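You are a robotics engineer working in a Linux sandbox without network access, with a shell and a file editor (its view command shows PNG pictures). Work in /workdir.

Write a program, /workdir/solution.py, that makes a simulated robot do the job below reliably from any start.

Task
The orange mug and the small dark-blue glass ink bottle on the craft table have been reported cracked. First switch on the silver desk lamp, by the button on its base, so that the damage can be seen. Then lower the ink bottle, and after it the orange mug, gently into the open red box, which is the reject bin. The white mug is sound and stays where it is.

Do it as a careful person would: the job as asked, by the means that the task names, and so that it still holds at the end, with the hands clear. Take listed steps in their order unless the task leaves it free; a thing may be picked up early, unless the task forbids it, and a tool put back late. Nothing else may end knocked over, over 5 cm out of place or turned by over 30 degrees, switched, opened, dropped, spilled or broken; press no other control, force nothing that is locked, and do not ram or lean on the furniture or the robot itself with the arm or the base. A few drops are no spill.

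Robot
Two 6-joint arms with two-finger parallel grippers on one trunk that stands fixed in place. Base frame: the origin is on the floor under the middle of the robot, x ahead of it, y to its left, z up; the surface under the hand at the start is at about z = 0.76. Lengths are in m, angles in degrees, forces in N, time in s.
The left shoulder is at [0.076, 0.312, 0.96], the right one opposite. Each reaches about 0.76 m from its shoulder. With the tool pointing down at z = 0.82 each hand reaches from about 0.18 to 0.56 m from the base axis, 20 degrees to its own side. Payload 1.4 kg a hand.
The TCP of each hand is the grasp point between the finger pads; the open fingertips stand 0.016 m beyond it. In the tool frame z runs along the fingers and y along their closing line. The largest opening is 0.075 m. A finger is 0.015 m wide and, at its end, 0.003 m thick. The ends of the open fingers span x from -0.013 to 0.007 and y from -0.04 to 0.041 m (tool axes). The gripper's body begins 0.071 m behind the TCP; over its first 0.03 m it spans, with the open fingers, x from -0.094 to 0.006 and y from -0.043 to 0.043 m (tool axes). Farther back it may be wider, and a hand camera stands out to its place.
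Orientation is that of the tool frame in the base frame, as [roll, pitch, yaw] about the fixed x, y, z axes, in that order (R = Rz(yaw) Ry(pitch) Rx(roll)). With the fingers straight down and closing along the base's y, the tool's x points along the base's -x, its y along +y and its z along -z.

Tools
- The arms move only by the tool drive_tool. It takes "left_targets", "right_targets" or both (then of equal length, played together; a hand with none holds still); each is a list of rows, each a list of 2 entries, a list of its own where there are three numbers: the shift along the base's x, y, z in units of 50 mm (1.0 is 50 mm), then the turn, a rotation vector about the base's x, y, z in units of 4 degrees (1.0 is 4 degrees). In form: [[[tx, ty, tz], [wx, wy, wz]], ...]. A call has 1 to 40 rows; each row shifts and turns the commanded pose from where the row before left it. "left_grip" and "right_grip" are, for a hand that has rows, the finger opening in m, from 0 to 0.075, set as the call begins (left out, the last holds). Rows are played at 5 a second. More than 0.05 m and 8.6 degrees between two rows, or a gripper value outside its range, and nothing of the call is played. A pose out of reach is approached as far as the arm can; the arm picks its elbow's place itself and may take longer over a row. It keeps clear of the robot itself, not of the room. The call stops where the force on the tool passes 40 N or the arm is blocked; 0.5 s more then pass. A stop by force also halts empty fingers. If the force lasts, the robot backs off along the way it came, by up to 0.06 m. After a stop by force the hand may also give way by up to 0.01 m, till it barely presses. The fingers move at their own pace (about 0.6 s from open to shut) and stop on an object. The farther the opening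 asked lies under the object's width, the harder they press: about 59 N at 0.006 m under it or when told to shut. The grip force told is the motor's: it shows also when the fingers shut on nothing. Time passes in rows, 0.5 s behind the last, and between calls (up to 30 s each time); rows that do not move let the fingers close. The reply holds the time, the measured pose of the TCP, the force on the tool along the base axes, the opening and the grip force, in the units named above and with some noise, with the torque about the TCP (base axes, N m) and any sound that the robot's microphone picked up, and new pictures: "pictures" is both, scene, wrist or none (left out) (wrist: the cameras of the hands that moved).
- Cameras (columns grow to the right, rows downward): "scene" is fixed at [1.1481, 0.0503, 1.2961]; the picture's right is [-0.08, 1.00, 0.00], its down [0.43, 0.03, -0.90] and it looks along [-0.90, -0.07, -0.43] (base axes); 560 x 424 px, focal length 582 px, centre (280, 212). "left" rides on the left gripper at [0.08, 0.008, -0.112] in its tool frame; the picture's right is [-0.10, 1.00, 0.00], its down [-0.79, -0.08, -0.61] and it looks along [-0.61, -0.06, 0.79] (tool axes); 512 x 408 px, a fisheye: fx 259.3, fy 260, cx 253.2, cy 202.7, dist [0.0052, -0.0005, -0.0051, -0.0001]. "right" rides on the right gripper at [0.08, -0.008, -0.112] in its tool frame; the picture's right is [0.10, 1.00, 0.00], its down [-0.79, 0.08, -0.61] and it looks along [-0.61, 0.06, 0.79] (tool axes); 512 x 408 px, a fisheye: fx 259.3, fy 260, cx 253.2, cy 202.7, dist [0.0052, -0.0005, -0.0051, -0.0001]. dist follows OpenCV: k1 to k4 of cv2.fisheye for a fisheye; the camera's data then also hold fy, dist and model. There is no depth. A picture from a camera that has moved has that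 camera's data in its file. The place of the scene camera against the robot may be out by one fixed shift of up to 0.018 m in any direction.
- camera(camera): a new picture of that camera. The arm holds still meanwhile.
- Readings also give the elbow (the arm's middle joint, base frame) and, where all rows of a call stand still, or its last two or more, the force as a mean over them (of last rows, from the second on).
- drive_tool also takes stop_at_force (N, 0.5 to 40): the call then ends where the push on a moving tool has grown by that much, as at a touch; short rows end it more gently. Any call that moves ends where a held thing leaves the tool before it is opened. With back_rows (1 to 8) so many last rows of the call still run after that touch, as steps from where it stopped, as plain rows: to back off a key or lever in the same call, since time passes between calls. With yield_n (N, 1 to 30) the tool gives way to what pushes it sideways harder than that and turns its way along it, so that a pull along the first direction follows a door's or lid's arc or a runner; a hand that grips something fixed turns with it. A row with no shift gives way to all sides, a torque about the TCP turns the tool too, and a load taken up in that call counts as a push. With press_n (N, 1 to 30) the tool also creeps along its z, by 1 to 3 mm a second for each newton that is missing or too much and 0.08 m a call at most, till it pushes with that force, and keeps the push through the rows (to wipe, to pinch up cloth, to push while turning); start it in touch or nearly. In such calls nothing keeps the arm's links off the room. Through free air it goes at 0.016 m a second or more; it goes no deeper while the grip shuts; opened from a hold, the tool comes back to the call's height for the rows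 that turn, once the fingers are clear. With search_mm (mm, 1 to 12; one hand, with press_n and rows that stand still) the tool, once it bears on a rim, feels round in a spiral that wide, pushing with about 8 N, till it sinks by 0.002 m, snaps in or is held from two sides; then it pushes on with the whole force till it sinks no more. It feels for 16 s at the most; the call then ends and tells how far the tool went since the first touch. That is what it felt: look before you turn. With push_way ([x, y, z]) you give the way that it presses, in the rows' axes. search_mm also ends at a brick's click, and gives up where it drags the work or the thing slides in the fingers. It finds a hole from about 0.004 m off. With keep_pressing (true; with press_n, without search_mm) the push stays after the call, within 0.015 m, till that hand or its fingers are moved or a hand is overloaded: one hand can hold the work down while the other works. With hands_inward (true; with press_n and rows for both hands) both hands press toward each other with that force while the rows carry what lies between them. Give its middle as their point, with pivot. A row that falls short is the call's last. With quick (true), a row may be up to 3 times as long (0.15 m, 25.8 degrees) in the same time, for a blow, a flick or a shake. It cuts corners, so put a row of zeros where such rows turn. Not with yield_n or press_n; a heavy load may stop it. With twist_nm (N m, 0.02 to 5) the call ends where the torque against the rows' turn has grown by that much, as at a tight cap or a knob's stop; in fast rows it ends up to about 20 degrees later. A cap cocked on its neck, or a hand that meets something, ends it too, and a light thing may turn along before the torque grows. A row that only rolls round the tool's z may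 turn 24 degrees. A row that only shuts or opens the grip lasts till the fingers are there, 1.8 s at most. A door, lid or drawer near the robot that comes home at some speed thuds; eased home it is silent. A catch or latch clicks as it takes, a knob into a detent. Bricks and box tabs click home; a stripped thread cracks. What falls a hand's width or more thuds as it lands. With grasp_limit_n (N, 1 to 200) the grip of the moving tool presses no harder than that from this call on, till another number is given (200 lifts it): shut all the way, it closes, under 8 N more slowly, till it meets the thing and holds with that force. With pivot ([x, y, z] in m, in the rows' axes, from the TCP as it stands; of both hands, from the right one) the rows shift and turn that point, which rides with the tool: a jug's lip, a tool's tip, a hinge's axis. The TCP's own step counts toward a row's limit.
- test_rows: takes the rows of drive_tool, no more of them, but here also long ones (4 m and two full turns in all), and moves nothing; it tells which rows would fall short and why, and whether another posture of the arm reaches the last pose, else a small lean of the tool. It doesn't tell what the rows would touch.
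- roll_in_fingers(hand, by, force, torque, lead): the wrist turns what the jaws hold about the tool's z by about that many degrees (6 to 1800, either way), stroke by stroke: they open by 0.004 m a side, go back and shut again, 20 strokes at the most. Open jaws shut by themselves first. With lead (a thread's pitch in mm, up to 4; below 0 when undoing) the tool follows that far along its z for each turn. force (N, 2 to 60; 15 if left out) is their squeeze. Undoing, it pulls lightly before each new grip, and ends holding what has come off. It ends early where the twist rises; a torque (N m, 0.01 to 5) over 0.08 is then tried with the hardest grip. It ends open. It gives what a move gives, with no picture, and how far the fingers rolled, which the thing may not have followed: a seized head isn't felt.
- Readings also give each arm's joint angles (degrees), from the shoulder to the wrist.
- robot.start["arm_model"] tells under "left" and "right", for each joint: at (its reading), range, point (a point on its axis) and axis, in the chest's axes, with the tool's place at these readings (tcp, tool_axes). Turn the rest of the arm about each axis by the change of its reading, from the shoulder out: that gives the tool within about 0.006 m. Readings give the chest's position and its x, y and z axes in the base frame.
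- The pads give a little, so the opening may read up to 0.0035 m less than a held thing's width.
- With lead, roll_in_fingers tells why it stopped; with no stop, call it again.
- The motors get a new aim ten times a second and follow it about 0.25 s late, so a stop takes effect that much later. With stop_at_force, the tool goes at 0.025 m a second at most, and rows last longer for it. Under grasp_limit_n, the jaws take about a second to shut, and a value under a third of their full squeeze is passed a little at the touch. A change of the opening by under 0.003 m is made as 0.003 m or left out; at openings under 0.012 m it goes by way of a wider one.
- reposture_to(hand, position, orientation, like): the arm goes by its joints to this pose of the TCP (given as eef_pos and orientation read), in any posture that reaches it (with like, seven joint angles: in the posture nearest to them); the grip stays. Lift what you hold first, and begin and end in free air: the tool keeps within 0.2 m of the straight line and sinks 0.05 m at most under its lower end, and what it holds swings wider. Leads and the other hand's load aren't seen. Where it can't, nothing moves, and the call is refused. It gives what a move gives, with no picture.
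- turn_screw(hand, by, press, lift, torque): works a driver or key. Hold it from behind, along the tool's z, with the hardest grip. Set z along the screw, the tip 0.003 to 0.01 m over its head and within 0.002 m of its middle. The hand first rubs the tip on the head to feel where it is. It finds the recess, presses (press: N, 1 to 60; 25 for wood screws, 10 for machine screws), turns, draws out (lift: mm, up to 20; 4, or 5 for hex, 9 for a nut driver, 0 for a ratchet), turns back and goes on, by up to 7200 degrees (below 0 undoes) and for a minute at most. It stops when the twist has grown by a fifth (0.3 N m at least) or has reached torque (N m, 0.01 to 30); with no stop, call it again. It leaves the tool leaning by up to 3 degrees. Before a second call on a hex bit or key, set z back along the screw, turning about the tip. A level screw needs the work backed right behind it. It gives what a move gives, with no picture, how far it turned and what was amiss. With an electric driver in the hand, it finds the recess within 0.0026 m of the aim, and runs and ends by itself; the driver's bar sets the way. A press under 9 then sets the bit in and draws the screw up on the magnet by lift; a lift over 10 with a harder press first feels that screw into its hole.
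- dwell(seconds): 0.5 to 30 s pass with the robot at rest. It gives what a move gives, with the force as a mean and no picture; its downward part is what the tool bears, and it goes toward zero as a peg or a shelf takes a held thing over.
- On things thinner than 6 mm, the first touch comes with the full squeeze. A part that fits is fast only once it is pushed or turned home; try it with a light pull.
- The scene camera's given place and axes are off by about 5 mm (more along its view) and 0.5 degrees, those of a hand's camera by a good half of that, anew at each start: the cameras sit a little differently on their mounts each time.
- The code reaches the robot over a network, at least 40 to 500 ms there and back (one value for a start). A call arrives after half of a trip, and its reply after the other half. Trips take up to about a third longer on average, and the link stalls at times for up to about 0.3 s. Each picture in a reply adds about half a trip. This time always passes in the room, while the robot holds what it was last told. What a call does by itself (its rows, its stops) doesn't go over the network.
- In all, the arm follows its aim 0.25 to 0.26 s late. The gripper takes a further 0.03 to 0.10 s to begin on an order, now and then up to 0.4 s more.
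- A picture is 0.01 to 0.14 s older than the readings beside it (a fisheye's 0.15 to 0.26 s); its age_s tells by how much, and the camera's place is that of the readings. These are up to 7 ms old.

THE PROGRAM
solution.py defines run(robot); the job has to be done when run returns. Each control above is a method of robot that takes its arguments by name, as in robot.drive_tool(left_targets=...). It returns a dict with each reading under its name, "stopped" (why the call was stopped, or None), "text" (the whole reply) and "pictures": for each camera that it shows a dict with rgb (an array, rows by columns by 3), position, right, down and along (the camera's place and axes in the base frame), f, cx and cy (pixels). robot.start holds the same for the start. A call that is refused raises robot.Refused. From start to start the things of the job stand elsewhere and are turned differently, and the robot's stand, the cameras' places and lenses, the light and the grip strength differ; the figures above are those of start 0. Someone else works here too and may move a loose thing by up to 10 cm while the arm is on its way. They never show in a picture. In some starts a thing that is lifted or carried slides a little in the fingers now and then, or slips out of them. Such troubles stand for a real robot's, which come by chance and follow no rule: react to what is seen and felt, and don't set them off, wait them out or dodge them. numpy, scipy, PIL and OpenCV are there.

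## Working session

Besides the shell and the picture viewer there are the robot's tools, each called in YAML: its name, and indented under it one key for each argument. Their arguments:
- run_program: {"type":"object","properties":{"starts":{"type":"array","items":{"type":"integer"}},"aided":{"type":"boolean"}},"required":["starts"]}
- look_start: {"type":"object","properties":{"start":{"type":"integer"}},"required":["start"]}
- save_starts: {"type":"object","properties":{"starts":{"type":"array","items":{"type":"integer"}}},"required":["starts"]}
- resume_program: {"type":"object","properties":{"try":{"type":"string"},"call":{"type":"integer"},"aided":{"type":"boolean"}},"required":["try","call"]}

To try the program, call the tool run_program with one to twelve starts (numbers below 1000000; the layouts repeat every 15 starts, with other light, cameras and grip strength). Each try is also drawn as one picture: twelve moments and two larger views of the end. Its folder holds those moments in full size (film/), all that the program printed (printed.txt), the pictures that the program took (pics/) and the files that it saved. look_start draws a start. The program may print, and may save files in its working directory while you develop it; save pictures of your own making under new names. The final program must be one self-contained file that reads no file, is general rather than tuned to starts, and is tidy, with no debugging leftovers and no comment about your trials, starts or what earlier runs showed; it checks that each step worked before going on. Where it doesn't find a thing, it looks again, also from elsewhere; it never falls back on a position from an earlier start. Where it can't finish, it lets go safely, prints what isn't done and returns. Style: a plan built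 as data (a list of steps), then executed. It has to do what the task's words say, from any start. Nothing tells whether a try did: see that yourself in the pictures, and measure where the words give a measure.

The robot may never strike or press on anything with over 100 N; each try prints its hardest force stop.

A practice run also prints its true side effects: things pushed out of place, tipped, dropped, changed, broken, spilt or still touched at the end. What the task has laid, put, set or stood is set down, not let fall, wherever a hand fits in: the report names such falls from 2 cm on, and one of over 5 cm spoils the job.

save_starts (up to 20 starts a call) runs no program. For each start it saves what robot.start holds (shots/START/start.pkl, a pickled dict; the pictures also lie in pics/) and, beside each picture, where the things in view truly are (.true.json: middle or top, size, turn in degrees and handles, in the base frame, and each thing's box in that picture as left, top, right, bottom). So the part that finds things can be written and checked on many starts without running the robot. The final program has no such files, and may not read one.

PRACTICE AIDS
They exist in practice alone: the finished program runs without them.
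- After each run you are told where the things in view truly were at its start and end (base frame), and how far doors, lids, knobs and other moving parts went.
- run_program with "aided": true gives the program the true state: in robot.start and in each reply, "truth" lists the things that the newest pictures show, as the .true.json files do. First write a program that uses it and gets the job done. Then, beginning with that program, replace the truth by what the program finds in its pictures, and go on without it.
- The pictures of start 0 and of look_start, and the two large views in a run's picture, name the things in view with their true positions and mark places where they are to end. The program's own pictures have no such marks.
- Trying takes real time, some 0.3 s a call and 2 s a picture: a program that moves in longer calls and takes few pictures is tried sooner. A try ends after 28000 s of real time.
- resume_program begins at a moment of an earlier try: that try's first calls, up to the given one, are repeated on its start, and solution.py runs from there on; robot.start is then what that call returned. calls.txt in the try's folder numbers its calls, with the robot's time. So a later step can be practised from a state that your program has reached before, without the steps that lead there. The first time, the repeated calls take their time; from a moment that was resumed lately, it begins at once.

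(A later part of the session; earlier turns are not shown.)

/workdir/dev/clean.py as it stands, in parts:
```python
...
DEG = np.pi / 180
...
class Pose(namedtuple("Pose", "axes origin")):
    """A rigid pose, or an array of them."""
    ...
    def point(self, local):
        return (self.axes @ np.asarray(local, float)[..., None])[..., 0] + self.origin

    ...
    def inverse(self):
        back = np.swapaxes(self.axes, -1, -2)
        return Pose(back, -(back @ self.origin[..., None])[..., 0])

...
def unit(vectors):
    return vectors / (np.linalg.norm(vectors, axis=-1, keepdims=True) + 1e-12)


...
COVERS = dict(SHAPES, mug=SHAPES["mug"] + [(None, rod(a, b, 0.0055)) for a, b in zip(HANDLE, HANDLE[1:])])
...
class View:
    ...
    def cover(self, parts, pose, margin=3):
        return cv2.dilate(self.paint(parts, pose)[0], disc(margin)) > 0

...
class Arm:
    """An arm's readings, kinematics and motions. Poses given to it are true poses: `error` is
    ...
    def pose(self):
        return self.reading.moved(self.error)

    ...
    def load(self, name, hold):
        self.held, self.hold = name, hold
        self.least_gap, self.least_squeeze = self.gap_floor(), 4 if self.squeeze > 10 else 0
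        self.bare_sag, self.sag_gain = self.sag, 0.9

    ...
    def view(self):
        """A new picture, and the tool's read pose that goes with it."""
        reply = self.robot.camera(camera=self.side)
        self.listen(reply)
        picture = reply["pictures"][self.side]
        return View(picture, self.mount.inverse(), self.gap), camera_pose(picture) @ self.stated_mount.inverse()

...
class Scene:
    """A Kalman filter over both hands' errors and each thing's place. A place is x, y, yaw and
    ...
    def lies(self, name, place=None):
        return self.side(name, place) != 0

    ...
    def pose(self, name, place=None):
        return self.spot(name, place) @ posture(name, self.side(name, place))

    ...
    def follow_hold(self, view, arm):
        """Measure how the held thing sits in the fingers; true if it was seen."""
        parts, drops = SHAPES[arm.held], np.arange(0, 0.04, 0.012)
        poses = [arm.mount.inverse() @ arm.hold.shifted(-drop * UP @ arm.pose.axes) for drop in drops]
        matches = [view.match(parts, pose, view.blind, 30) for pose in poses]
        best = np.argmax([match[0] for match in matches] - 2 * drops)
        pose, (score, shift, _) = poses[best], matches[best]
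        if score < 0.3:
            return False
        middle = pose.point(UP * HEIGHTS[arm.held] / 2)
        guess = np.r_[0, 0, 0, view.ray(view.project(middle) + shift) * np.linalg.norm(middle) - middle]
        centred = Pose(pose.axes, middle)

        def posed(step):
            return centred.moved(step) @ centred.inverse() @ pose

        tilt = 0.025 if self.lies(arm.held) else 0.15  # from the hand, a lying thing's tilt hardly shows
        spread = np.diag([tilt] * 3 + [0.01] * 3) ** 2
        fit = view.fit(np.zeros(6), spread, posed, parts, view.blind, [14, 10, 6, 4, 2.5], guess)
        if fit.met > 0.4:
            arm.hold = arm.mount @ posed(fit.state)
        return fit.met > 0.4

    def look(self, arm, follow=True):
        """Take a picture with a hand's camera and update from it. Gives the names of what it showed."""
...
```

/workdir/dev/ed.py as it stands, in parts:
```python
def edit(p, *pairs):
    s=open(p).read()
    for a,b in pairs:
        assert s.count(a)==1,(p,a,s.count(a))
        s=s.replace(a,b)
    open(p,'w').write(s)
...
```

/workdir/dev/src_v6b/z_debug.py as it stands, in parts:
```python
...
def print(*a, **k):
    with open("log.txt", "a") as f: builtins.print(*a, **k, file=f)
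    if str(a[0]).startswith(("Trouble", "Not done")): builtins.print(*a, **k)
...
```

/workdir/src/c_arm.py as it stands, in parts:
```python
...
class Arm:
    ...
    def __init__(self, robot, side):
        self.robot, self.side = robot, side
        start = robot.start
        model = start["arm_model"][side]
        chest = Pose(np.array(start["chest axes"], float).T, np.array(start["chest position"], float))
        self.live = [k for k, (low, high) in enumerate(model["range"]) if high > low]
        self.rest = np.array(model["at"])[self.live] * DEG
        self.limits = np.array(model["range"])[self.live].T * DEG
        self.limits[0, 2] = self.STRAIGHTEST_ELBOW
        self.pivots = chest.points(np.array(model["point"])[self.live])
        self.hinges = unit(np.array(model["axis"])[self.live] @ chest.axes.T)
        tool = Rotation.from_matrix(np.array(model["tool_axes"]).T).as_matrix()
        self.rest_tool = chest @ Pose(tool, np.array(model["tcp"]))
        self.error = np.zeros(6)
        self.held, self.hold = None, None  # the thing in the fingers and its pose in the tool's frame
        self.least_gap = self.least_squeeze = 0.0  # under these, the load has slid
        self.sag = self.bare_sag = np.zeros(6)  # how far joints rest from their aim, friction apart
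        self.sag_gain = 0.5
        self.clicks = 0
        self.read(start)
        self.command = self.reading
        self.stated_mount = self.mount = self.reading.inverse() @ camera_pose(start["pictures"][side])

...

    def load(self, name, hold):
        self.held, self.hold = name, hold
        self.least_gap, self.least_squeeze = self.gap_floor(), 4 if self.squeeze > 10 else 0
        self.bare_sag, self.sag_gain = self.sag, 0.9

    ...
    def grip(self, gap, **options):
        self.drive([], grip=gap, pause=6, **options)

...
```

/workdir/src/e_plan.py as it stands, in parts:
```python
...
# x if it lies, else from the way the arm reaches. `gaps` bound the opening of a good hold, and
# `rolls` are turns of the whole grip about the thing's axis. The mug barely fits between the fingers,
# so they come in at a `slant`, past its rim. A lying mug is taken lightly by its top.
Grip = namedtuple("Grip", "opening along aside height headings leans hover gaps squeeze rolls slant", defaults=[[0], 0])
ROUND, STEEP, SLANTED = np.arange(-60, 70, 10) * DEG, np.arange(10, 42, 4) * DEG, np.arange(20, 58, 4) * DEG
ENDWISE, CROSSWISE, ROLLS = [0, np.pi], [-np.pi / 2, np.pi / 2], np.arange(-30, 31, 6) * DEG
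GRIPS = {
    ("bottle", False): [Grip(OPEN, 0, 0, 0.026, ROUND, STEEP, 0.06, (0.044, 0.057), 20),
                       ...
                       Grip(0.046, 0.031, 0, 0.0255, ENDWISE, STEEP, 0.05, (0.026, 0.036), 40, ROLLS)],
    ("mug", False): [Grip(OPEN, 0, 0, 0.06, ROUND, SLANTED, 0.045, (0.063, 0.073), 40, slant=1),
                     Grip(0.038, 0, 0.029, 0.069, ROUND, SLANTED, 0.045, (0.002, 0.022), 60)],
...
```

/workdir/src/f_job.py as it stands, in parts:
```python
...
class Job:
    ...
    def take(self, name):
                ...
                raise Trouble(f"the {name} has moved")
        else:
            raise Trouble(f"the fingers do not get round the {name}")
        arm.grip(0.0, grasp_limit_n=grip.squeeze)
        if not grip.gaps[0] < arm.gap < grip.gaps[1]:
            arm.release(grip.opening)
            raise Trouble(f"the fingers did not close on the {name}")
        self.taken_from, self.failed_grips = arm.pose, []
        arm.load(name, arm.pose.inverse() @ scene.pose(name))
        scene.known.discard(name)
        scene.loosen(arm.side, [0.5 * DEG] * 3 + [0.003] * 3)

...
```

View /workdir/dev/g.png

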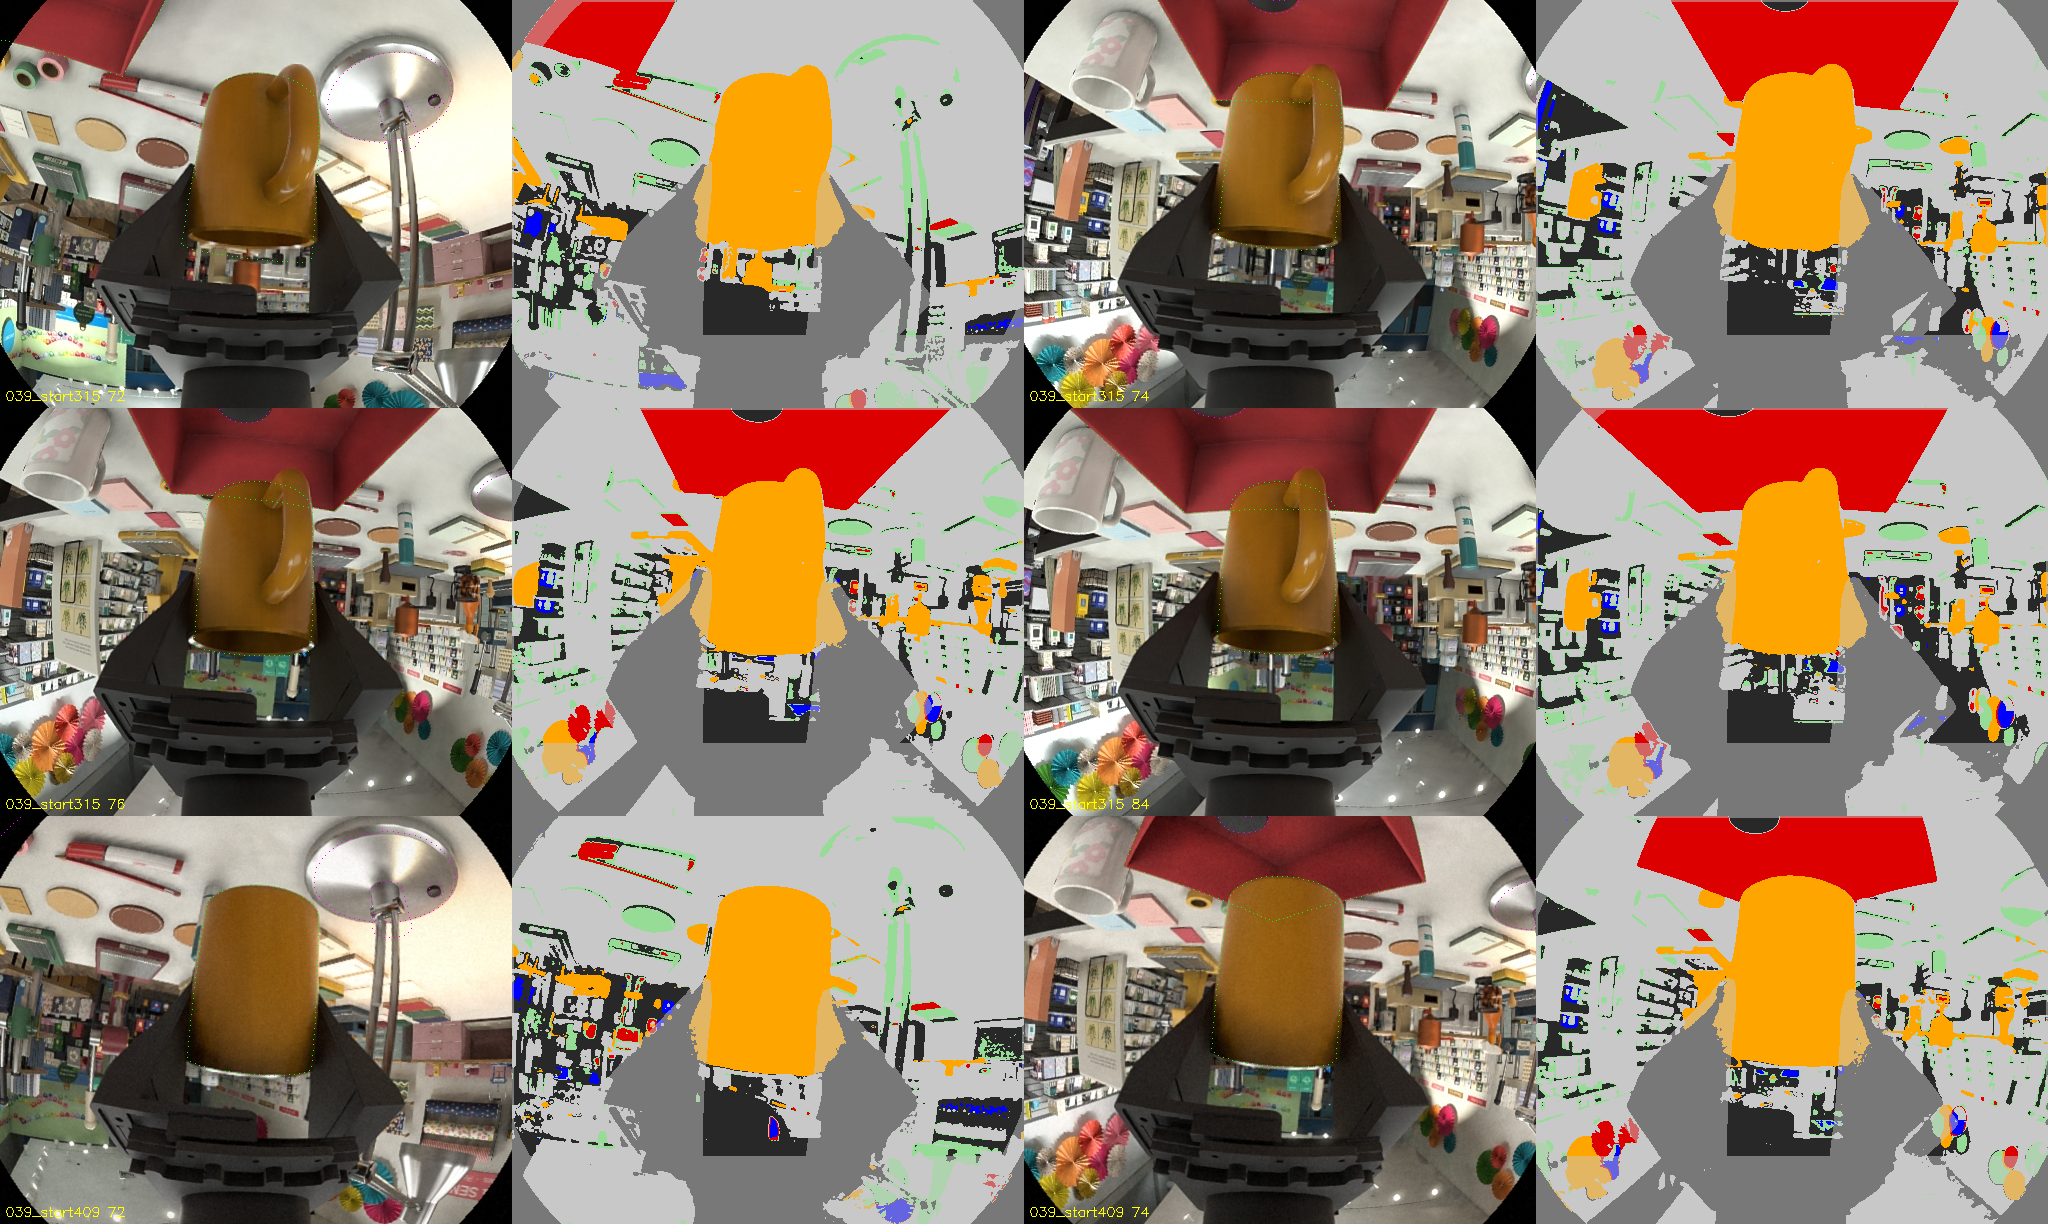

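```bash
cd /workdir && cp -r src dev/src_v6c && cp dev/clean.py dev/b4.py && cat dev/ed.py && python3 - <<'E'
import sys; sys.path.insert(0,'dev')
from ed import edit
edit('src/d_scene.py',
('''        tilt = 0.025 if self.lies(arm.held) else 0.15  # from the hand, a lying thing's tilt hardly shows
        spread = np.diag([tilt] * 3 + [0.01] * 3) ** 2
        fit = view.fit(np.zeros(6), spread, posed, parts, view.blind, [14, 10, 6, 4, 2.5], guess)
''','''        tilt_shows = not self.lies(arm.held) and abs(pose.axes[:, 2] @ unit(middle)) > 0.35  # not when side on
        spread = np.diag([0.15 if tilt_shows else 0.02] * 3 + [0.01] * 3) ** 2
        hidden = view.blind | view.cover(COVERS[arm.held][len(parts):], posed(guess), 6)
        fit = view.fit(np.zeros(6), spread, posed, parts, hidden, [14, 10, 6, 4, 2.5], guess)
'''))
E
./build.sh; cat > dev/t_hold.py <<'E'
import sys, glob, pickle, os, importlib, numpy as np
sys.path.insert(0,'/workdir/dev')
import replay
from replay import load
import clean, b4
def conv(mod, sc, arm):
    s=mod.Scene.__new__(mod.Scene); s.__dict__.update({k:(v.copy() if hasattr(v,'copy') else v) for k,v in sc.__dict__.items()})
    a=mod.Arm.__new__(mod.Arm); a.__dict__.update({k:(mod.Pose(*v) if isinstance(v,clean.Pose) else v) for k,v in arm.__dict__.items()})
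    return s,a
tot={'b4':[], 'clean':[]}
for run in sorted(sum([glob.glob('/workdir/runs/'+g) for g in sys.argv[1:]],[])):
    rows={'b4':[], 'clean':[]}; holds={}; last=-99
    for p in sorted(glob.glob(run+'/look*.pkl')):
        d=pickle.load(open(p,'rb'))
        if d['arm']['side']!='right': continue
        if d['arm'].get('held')!='mug': holds={}; continue
        if not d['k'].get('follow',True) or 'mug' not in d['truth']: continue
        sc,arm,d=load(p); T=d['truth']['mug']
        for name,mod in (('b4',b4),('clean',clean)):
            s,a=conv(mod,sc,arm)
            if name in holds: a.hold=holds[name]
            seen=s.look(a); holds[name]=a.hold; q=a.pose@a.hold
            t=np.degrees(np.arccos(min(1,q.axes[2,2]))); e=(q.point([0,0,0.045])-T[[0,1,3]]-[0,0,.045])*1000
            rows[name].append(f"{t:.0f}/{T[4]:.0f}{'' if 'mug' in seen else '!'}"); tot[name].append(abs(t-T[4]))
    if rows['b4']: print(os.path.basename(run), ' '.join(rows['b4']), ' || ', ' '.join(rows['clean']))
print({k:(np.mean(v).round(2),np.max(v).round(1)) for k,v in tot.items()})
E
cd dev; OMP_NUM_THREADS=1 timeout 550 python3 t_hold.py '039_*' '03[0-7]_*'
```

```text
def edit(p, *pairs):
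    s=open(p).read()
    for a,b in pairs:
        assert s.count(a)==1,(p,a,s.count(a))
        s=s.replace(a,b)
    open(p,'w').write(s)
def between(p, a, b, new):
    s=open(p).read(); i=s.index(a); j=s.index(b,i) if b else len(s)
    open(p,'w').write(s[:i]+new+s[j:])
1570 solution.py
031_start302 5/5  ||  5/5
031_start307 3/3 8/8 5/6 3/3 1/1  ||  3/3 5/8 7/6 10/3 10/1
031_start309 5/6 21/21 7/1 6/1  ||  5/6 21/21 9/1 9/1
034_start345 2/3 2/2 1/1  ||  2/3 2/2 1/1
034_start346 3/4 3/1 1/3  ||  3/4 3/1 1/3
034_start347 5/5 2/2 1/2  ||  5/5 1/2 2/2
034_start348 4/5 3/2 1/2 4/3 1/1  ||  3/5 3/2 3/2 4/3 1/1
034_start349 3/4 2/1 2/1 1/2 0/3 1/3  ||  3/4 3/1 2/1 2/2 2/3 2/3
034_start350 4/4 1/0 2/2  ||  4/4 3/0 3/2
034_start351 4/5 1/1 1/0  ||  4/5 1/1 1/0
034_start352 2/2 2/1 1/1  ||  2/2 2/1 1/1
034_start354 5/5 1/0 2/1  ||  5/5 1/0 2/1
034_start355 4/4 2/1 2/0 1/1 1/2 1/2  ||  4/4 2/1 1/0 0/1 1/2 1/2
034_start356 4/5 1/0 2/2 0/2  ||  4/5 0/0 3/2 3/2
034_start357 3/5 3/1 1/1  ||  3/5 3/1 1/1
035_start360 2/3 1/1 1/0  ||  2/3 1/1 0/0
035_start361 5/6 1/2 1/1 1/2 1/2 0/3  ||  5/6 1/2 1/1 1/2 1/2 0/3
035_start362 6/6 2/0 1/1  ||  6/6 1/0 2/1
035_start364 3/5 3/2 0/0  ||  4/5 3/2 0/0
035_start366 4/5 3/2 1/1  ||  4/5 3/2 1/1
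035_start371 4/4 0/1 0/1  ||  4/4 1/1 0/1
036_start375 2/3 2/1 2/1 3/3 1/1 1/1  ||  1/3 2/1 2/1 3/3 1/1 1/1
036_start378 2/2 1/2 1/3  ||  1/2 1/2 1/3
036_start380 9/11 2/4 1/3  ||  9/11 1/4 1/3
036_start382 2/3 5/2 1/2  ||  2/3 5/2 1/2
036_start384 5/5 1/1 1/1 1/2 1/1 1/2 1/1 0/1  ||  5/5 1/1 2/1 1/2 0/1 1/2 1/1 1/1
037_start388 4/5 1/1 2/3 0/1 0/1  ||  4/5 1/1 2/3 0/1 1/1
039_start301 2/3 1/3 2/3 1/4  ||  2/3 1/3 1/3 0/4
039_start311 3/3 3/2 1/1  ||  3/3 3/2 1/1
039_start315 13/5 8/9 2/18 3/17 3/17 3/14 1/16  ||  3/5 16/9 20/18 18/17 18/17 20/14 23/16
039_start362 3/4 3/2 1/1  ||  3/4 4/2 1/1
039_start380 2/3 1/1 1/1 1/1 1/1 2/2 0/1  ||  2/3 1/1 2/1 1/1 2/1 2/2 2/1
039_start401 3/3 3/1 1/2  ||  3/3 3/1 0/2
039_start409 7/7 3/3 1/1  ||  7/7 2/3 1/1
039_start410 3/3 2/1 1/3  ||  3/3 1/1 1/3
{'b4': (np.float64(1.44), np.float64(15.6)), 'clean': (np.float64(1.26), np.float64(8.9))}
```

```bash
cd /workdir/dev && cp clean.py /tmp/clean_keep.py && for v in nomask noside m3; do
cp /tmp/clean_keep.py clean.py
case $v in
nomask) sed -i 's/hidden = view.blind | view.cover(COVERS\[arm.held\]\[len(parts):\], posed(guess), 6)/hidden = view.blind/' clean.py;;
noside) sed -i 's/@ unit(middle)) > 0.35/@ unit(middle)) > -1/' clean.py;;
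m3) sed -i 's/posed(guess), 6)/posed(guess), 2)/' clean.py;;
esac
echo == $v; OMP_NUM_THREADS=1 timeout 550 python3 t_hold.py '039_start315' 039_start409 '031_*' 034_start350 034_start356 | sed 's/.*||//'; done; cp /tmp/clean_keep.py clean.py
```

```text
== nomask
  5/5
  3/3 6/8 4/6 3/3 1/1
  5/6 21/21 9/1 9/1
  4/4 1/0 2/2
  4/5 1/0 2/2 0/2
  13/5 1/9 8/18 7/17 8/17 4/14 5/16
  7/7 2/3 1/1
{'b4': (np.float64(3.66), np.float64(15.6)), 'clean': (np.float64(3.66), np.float64(11.4))}
== noside
  5/5
  3/3 5/8 7/6 10/3 10/1
  5/6 21/21 9/1 9/1
  4/4 3/0 3/2
  4/5 0/0 3/2 3/2
  3/5 16/9 20/18 18/17 18/17 20/14 23/16
  7/7 4/3 0/1
{'b4': (np.float64(3.66), np.float64(15.6)), 'clean': (np.float64(2.65), np.float64(8.9))}
== m3
  5/5
  3/3 4/8 7/6 10/3 10/1
  5/6 22/21 9/1 9/1
  4/4 3/0 2/2
  4/5 0/0 3/2 2/2
  3/5 16/9 20/18 18/17 17/17 21/14 23/16
  7/7 2/3 1/1
{'b4': (np.float64(3.66), np.float64(15.6)), 'clean': (np.float64(2.68), np.float64(8.7))}
```

```bash
cd /workdir/dev && cp clean.py /tmp/clean_keep.py && for v in "0.02 6" "0.02 -" "0.01 6" "0.01 -"; do set -- $v
cp /tmp/clean_keep.py clean.py
sed -i "s/0.15 if tilt_shows else 0.02/$1/" clean.py
[ $2 = - ] && sed -i 's/hidden = view.blind | view.cover(COVERS\[arm.held\]\[len(parts):\], posed(guess), 6)/hidden = view.blind/' clean.py
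echo == $v; OMP_NUM_THREADS=1 timeout 550 python3 t_hold.py '039_*' | sed 's/.*||//' | paste -sd'|'; done; cp /tmp/clean_keep.py clean.py
```

```text
== 0.02 6
  3/3 1/3 2/3 0/4|  3/3 1/2 1/1|  4/5 9/9 16/18 16/17 16/17 13/14 16/16|  3/4 1/2 2/1|  3/3 1/1 2/1 1/1 1/1 2/2 1/1|  3/3 1/1 2/2|  7/7 2/3 1/1|  3/3 0/1 2/3|{'b4': (np.float64(2.94), np.float64(15.6)), 'clean': (np.float64(0.74), np.float64(3.6))}
== 0.02 -
  3/3 1/3 2/3 0/4|  3/3 1/2 1/1|  5/5 7/9 14/18 14/17 15/17 12/14 15/16|  3/4 1/2 2/1|  3/3 1/1 1/1 0/1 1/1 1/2 0/1|  3/3 1/1 2/2|  7/7 2/3 1/1|  3/3 0/1 2/3|{'b4': (np.float64(2.94), np.float64(15.6)), 'clean': (np.float64(1.0), np.float64(4.2))}
== 0.01 6
  3/3 1/3 2/3 0/4|  3/3 1/2 2/1|  5/5 8/9 16/18 15/17 15/17 12/14 14/16|  3/4 1/2 2/1|  3/3 1/1 2/1 0/1 1/1 1/2 1/1|  3/3 1/1 2/2|  7/7 2/3 1/1|  3/3 0/1 2/3|{'b4': (np.float64(2.94), np.float64(15.6)), 'clean': (np.float64(0.96), np.float64(3.6))}
== 0.01 -
  3/3 1/3 2/3 0/4|  3/3 1/2 2/1|  5/5 8/9 15/18 14/17 15/17 12/14 14/16|  3/4 1/2 2/1|  3/3 1/1 2/1 0/1 1/1 1/2 1/1|  3/3 1/1 2/2|  7/7 2/3 1/1|  3/3 0/1 2/3|{'b4': (np.float64(2.94), np.float64(15.6)), 'clean': (np.float64(0.99), np.float64(3.6))}
```

```bash
cd /workdir && cp dev/src_v6c/d_scene.py src/d_scene.py && python3 - <<'E'
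import sys; sys.path.insert(0,'dev')
from ed import edit
edit('src/d_scene.py',
('''        tilt = 0.025 if self.lies(arm.held) else 0.15  # from the hand, a lying thing's tilt hardly shows
''','''        tilt = 0.025 if self.lies(arm.held) else arm.play  # from the hand, a lying thing's tilt hardly shows
'''))
edit('src/c_arm.py',
('''        self.least_gap = self.least_squeeze = 0.0  # under these, the load has slid
''','''        self.play = 0.0  # how far it may tilt there
        self.least_gap = self.least_squeeze = 0.0  # under these, the load has slid
'''),
('''    def load(self, name, hold):
        self.held, self.hold = name, hold
''','''    def load(self, name, hold, play):
        self.held, self.hold, self.play = name, hold, play
'''))
edit('src/f_job.py',('arm.load(name, arm.pose.inverse() @ scene.pose(name))','arm.load(name, arm.pose.inverse() @ scene.pose(name), grip.play)'))
edit('src/e_plan.py',
('''# `rolls` are turns of the whole grip about the thing's axis. The mug barely fits between the fingers,
# so they come in at a `slant`, past its rim. A lying mug is taken lightly by its top.
Grip = namedtuple("Grip", "opening along aside height headings leans hover gaps squeeze rolls slant", defaults=[[0], 0])
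''','''# `rolls` are turns of the whole grip about the thing's axis. The mug barely fits between the fingers,
# so they come in at a `slant`, past its rim. `play` is how far a thing may tilt in the grip.
# A lying mug is taken lightly by its top.
Grip = namedtuple("Grip", "opening along aside height headings leans hover gaps squeeze rolls slant play",
                  defaults=[[0], 0, 9 * DEG])
'''),
('(0.063, 0.073), 40, slant=1),','(0.063, 0.073), 40, slant=1, play=DEG),'))
E
grep -n "\.load(" src/*.py; ./build.sh; awk 'length>120' dev/clean.py; cat src/y_sabotage.py
```

```text
src/f_job.py:225:        arm.load(name, arm.pose.inverse() @ scene.pose(name), grip.play)
1572 solution.py


# ---- sabotage hooks (development only)
_SAB = dict(mode=SABOTAGE, done=False)
_lift0, _lower0, _home0 = Job.lift, Job.lower_into_box, Job.home_in
def _rng(job):
    return np.random.default_rng(int(abs(np.sum(job.right.robot.start["right_eef_pos"]) + np.sum(job.right.robot.start["right_force"]) + np.sum(job.right.robot.start["left_force"])) * 1e4))
def _drop(job, tilt, height, shift=np.zeros(3)):
    arm = job.right; _SAB["done"] = True
    name = arm.held
    print(f"SABOTAGE drop {name} tilt {np.round(tilt / DEG)} height {height:.3f}")
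    goal = arm.pose.moved(np.r_[tilt, shift])
    foot = (goal @ arm.hold).points(load_balls(name)[:, :3])[:, 2].min() - TABLE
    arm.move(goal); arm.move(goal.shifted((height - foot) * UP))
    arm.held = None; arm.drive([], grip=min(OPEN, arm.gap + 0.015), pause=3)
    arm.move(arm.pose.shifted(0.07 * UP)); arm.held = name
    arm.drive([], grip=0.0, pause=5)
def _lift(self, height=CARRY_HEIGHT):
    _lift0(self, height); arm = self.right; mode = _SAB["mode"].split()
    if not _SAB["done"] and mode[0] == "drop" and arm.held == mode[1]:
        r = _rng(self); _drop(self, np.r_[r.normal(size=2) * 6 * DEG, 0], r.uniform(0.04, 0.11))
_rise0 = Job.rise
def _rise(self, arm, height=ABOVE_THINGS):
    import sys
    _rise0(self, arm, height); mode = _SAB["mode"].split()
    if mode[0] == "slack" and arm.held and arm.held in mode[1:] and arm.held not in _SAB and sys._getframe(1).f_code.co_name in ("pick_up", "lift"):
        r = _rng(self); r.uniform(size=len(arm.held)); h = r.uniform(0.045, 0.1)
        if arm.pose.origin[2] - self.taken_from.origin[2] > h - 0.012 or sys._getframe(1).f_code.co_name == "lift":
            _SAB[arm.held] = True; name, arm.held = arm.held, None
            print(f"SABOTAGE slack {name} at {arm.pose.origin[2] - self.taken_from.origin[2]:.3f}")
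            arm.drive([], grip=max(0.0125, arm.gap + 0.004), pause=1)
            arm.drive([], grip=0.0, pause=4, grasp_limit_n=GRIPS[name, False][0].squeeze); arm.held = name
            arm.drive([], pause=1)
Job.rise = _rise
def _pick(self, _p=Job.pick_up):
    _p(self); mode = _SAB["mode"].split(); arm = self.right; name = arm.held
    if mode[0] == "fell" and name in mode[1:] and not _SAB.get("lay" + name) and not self.scene.lies(name) and _SAB.get("n" + name, 0) < 4:
        _SAB["n" + name] = _SAB.get("n" + name, 0) + 1; r = _rng(self); r.uniform(size=len(name) + 5 * _SAB["n" + name])
        print(f"SABOTAGE fell {name}")
        if name == "bottle":
            a = r.uniform(-np.pi, np.pi); goal = arm.pose.moved(np.r_[yawed(a)[:, 0] * 14 * DEG, 0.02, 0, 0]); arm.move(goal); arm.move(goal.shifted((0.045 - self.foot_height()) * UP))
        else: arm.move(arm.pose.shifted((r.uniform(0.06, 0.1) - self.foot_height()) * UP))
        arm.held = None
        arm.drive([], grip=max(0.0125, arm.gap + 0.004), pause=2)
        arm.drive([], grip=0.0, pause=4, grasp_limit_n=GRIPS[name, False][0].squeeze); arm.held = name
        arm.drive([], pause=1)
def _stand(self, _s=Job.swing_upright):
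    _SAB["lay" + self.right.held] = True; _s(self)
Job.pick_up, Job.swing_upright = _pick, _stand
def _descend(self, arm, goal, stride=0.032, _d=Job.descend):
    mode = _SAB["mode"].split()
    if not _SAB["done"] and mode[0] == "inbox" and arm.held == mode[1]:
        r = _rng(self); _drop(self, np.r_[r.normal(size=2) * 10 * DEG, 0], r.uniform(0.085, 0.1))
    _d(self, arm, goal, stride)
def _home(self, arm, name, *a):
    mode = _SAB["mode"].split()
    if mode[0] == "moved" and name not in _SAB and name in self.scene.known:
        _SAB[name] = True; r = _rng(self); r.uniform(size=len(name)); a, d = r.uniform(-np.pi, np.pi), r.uniform(0.04, 0.1)
        print(f"SABOTAGE belief of {name} off by {d * np.cos(a):.3f} {d * np.sin(a):.3f}")
        self.scene.place(name)[:2] += [d * np.cos(a), d * np.sin(a)]
    return _home0(self, arm, name, *a)
def _take(self, name, _t=Job.take):
    mode = _SAB["mode"].split(); arm, scene = self.right, self.scene
    if not _SAB["done"] and mode[0] == "knock" and name == mode[1]:
        _SAB["done"] = True; r = _rng(self); foot = scene.spot(name).origin
        h, rad, far = {"bottle": (0.06, 0.016, 0.045), "mug": (0.078, 0.035, 0.06)}[name]
        for _ in range(200):
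            a = r.uniform(-np.pi, np.pi); way = yawed(a)[:, 0]; axes = tool_axes(arm.outward(foot), 22 * DEG)
            ps = [Pose(axes, foot + way * s + h * UP - axes @ FINGERTIP) for s in (-rad - 0.02, far - rad)]
            room = clearance(scene, arm, stack(ps), 0.0, name)[0].min()
            land = foot + way * (0.06 if name == "bottle" else 0.08) + 0.02 * UP
            free = min(to_thing(n if n != "lamp" else "lamp base", scene.pose(n).inverse().point(land)) for n in scene.known - {name})
            if room > 0.005 and free > 0.04 and land[0] > foot[0] - 0.03: break
        print(f"SABOTAGE knock {name} toward {a / DEG:.0f} room {room:.3f} free {free:.3f}")
        self.travel(arm, ps[0].shifted(0.07 * UP), grip=0.0); scene.look(arm)
        ps = [p.shifted(scene.spot(name).origin - foot) for p in ps]
        arm.move(ps[0]); arm.settle(ps[0], 0.003); arm.move(ps[1], 0.024); self.rise(arm)
        raise Trouble("knocked")
    _t(self, name)
Job.lift, Job.descend, Job.home_in, Job.take = _lift, _descend, _home, _take
```

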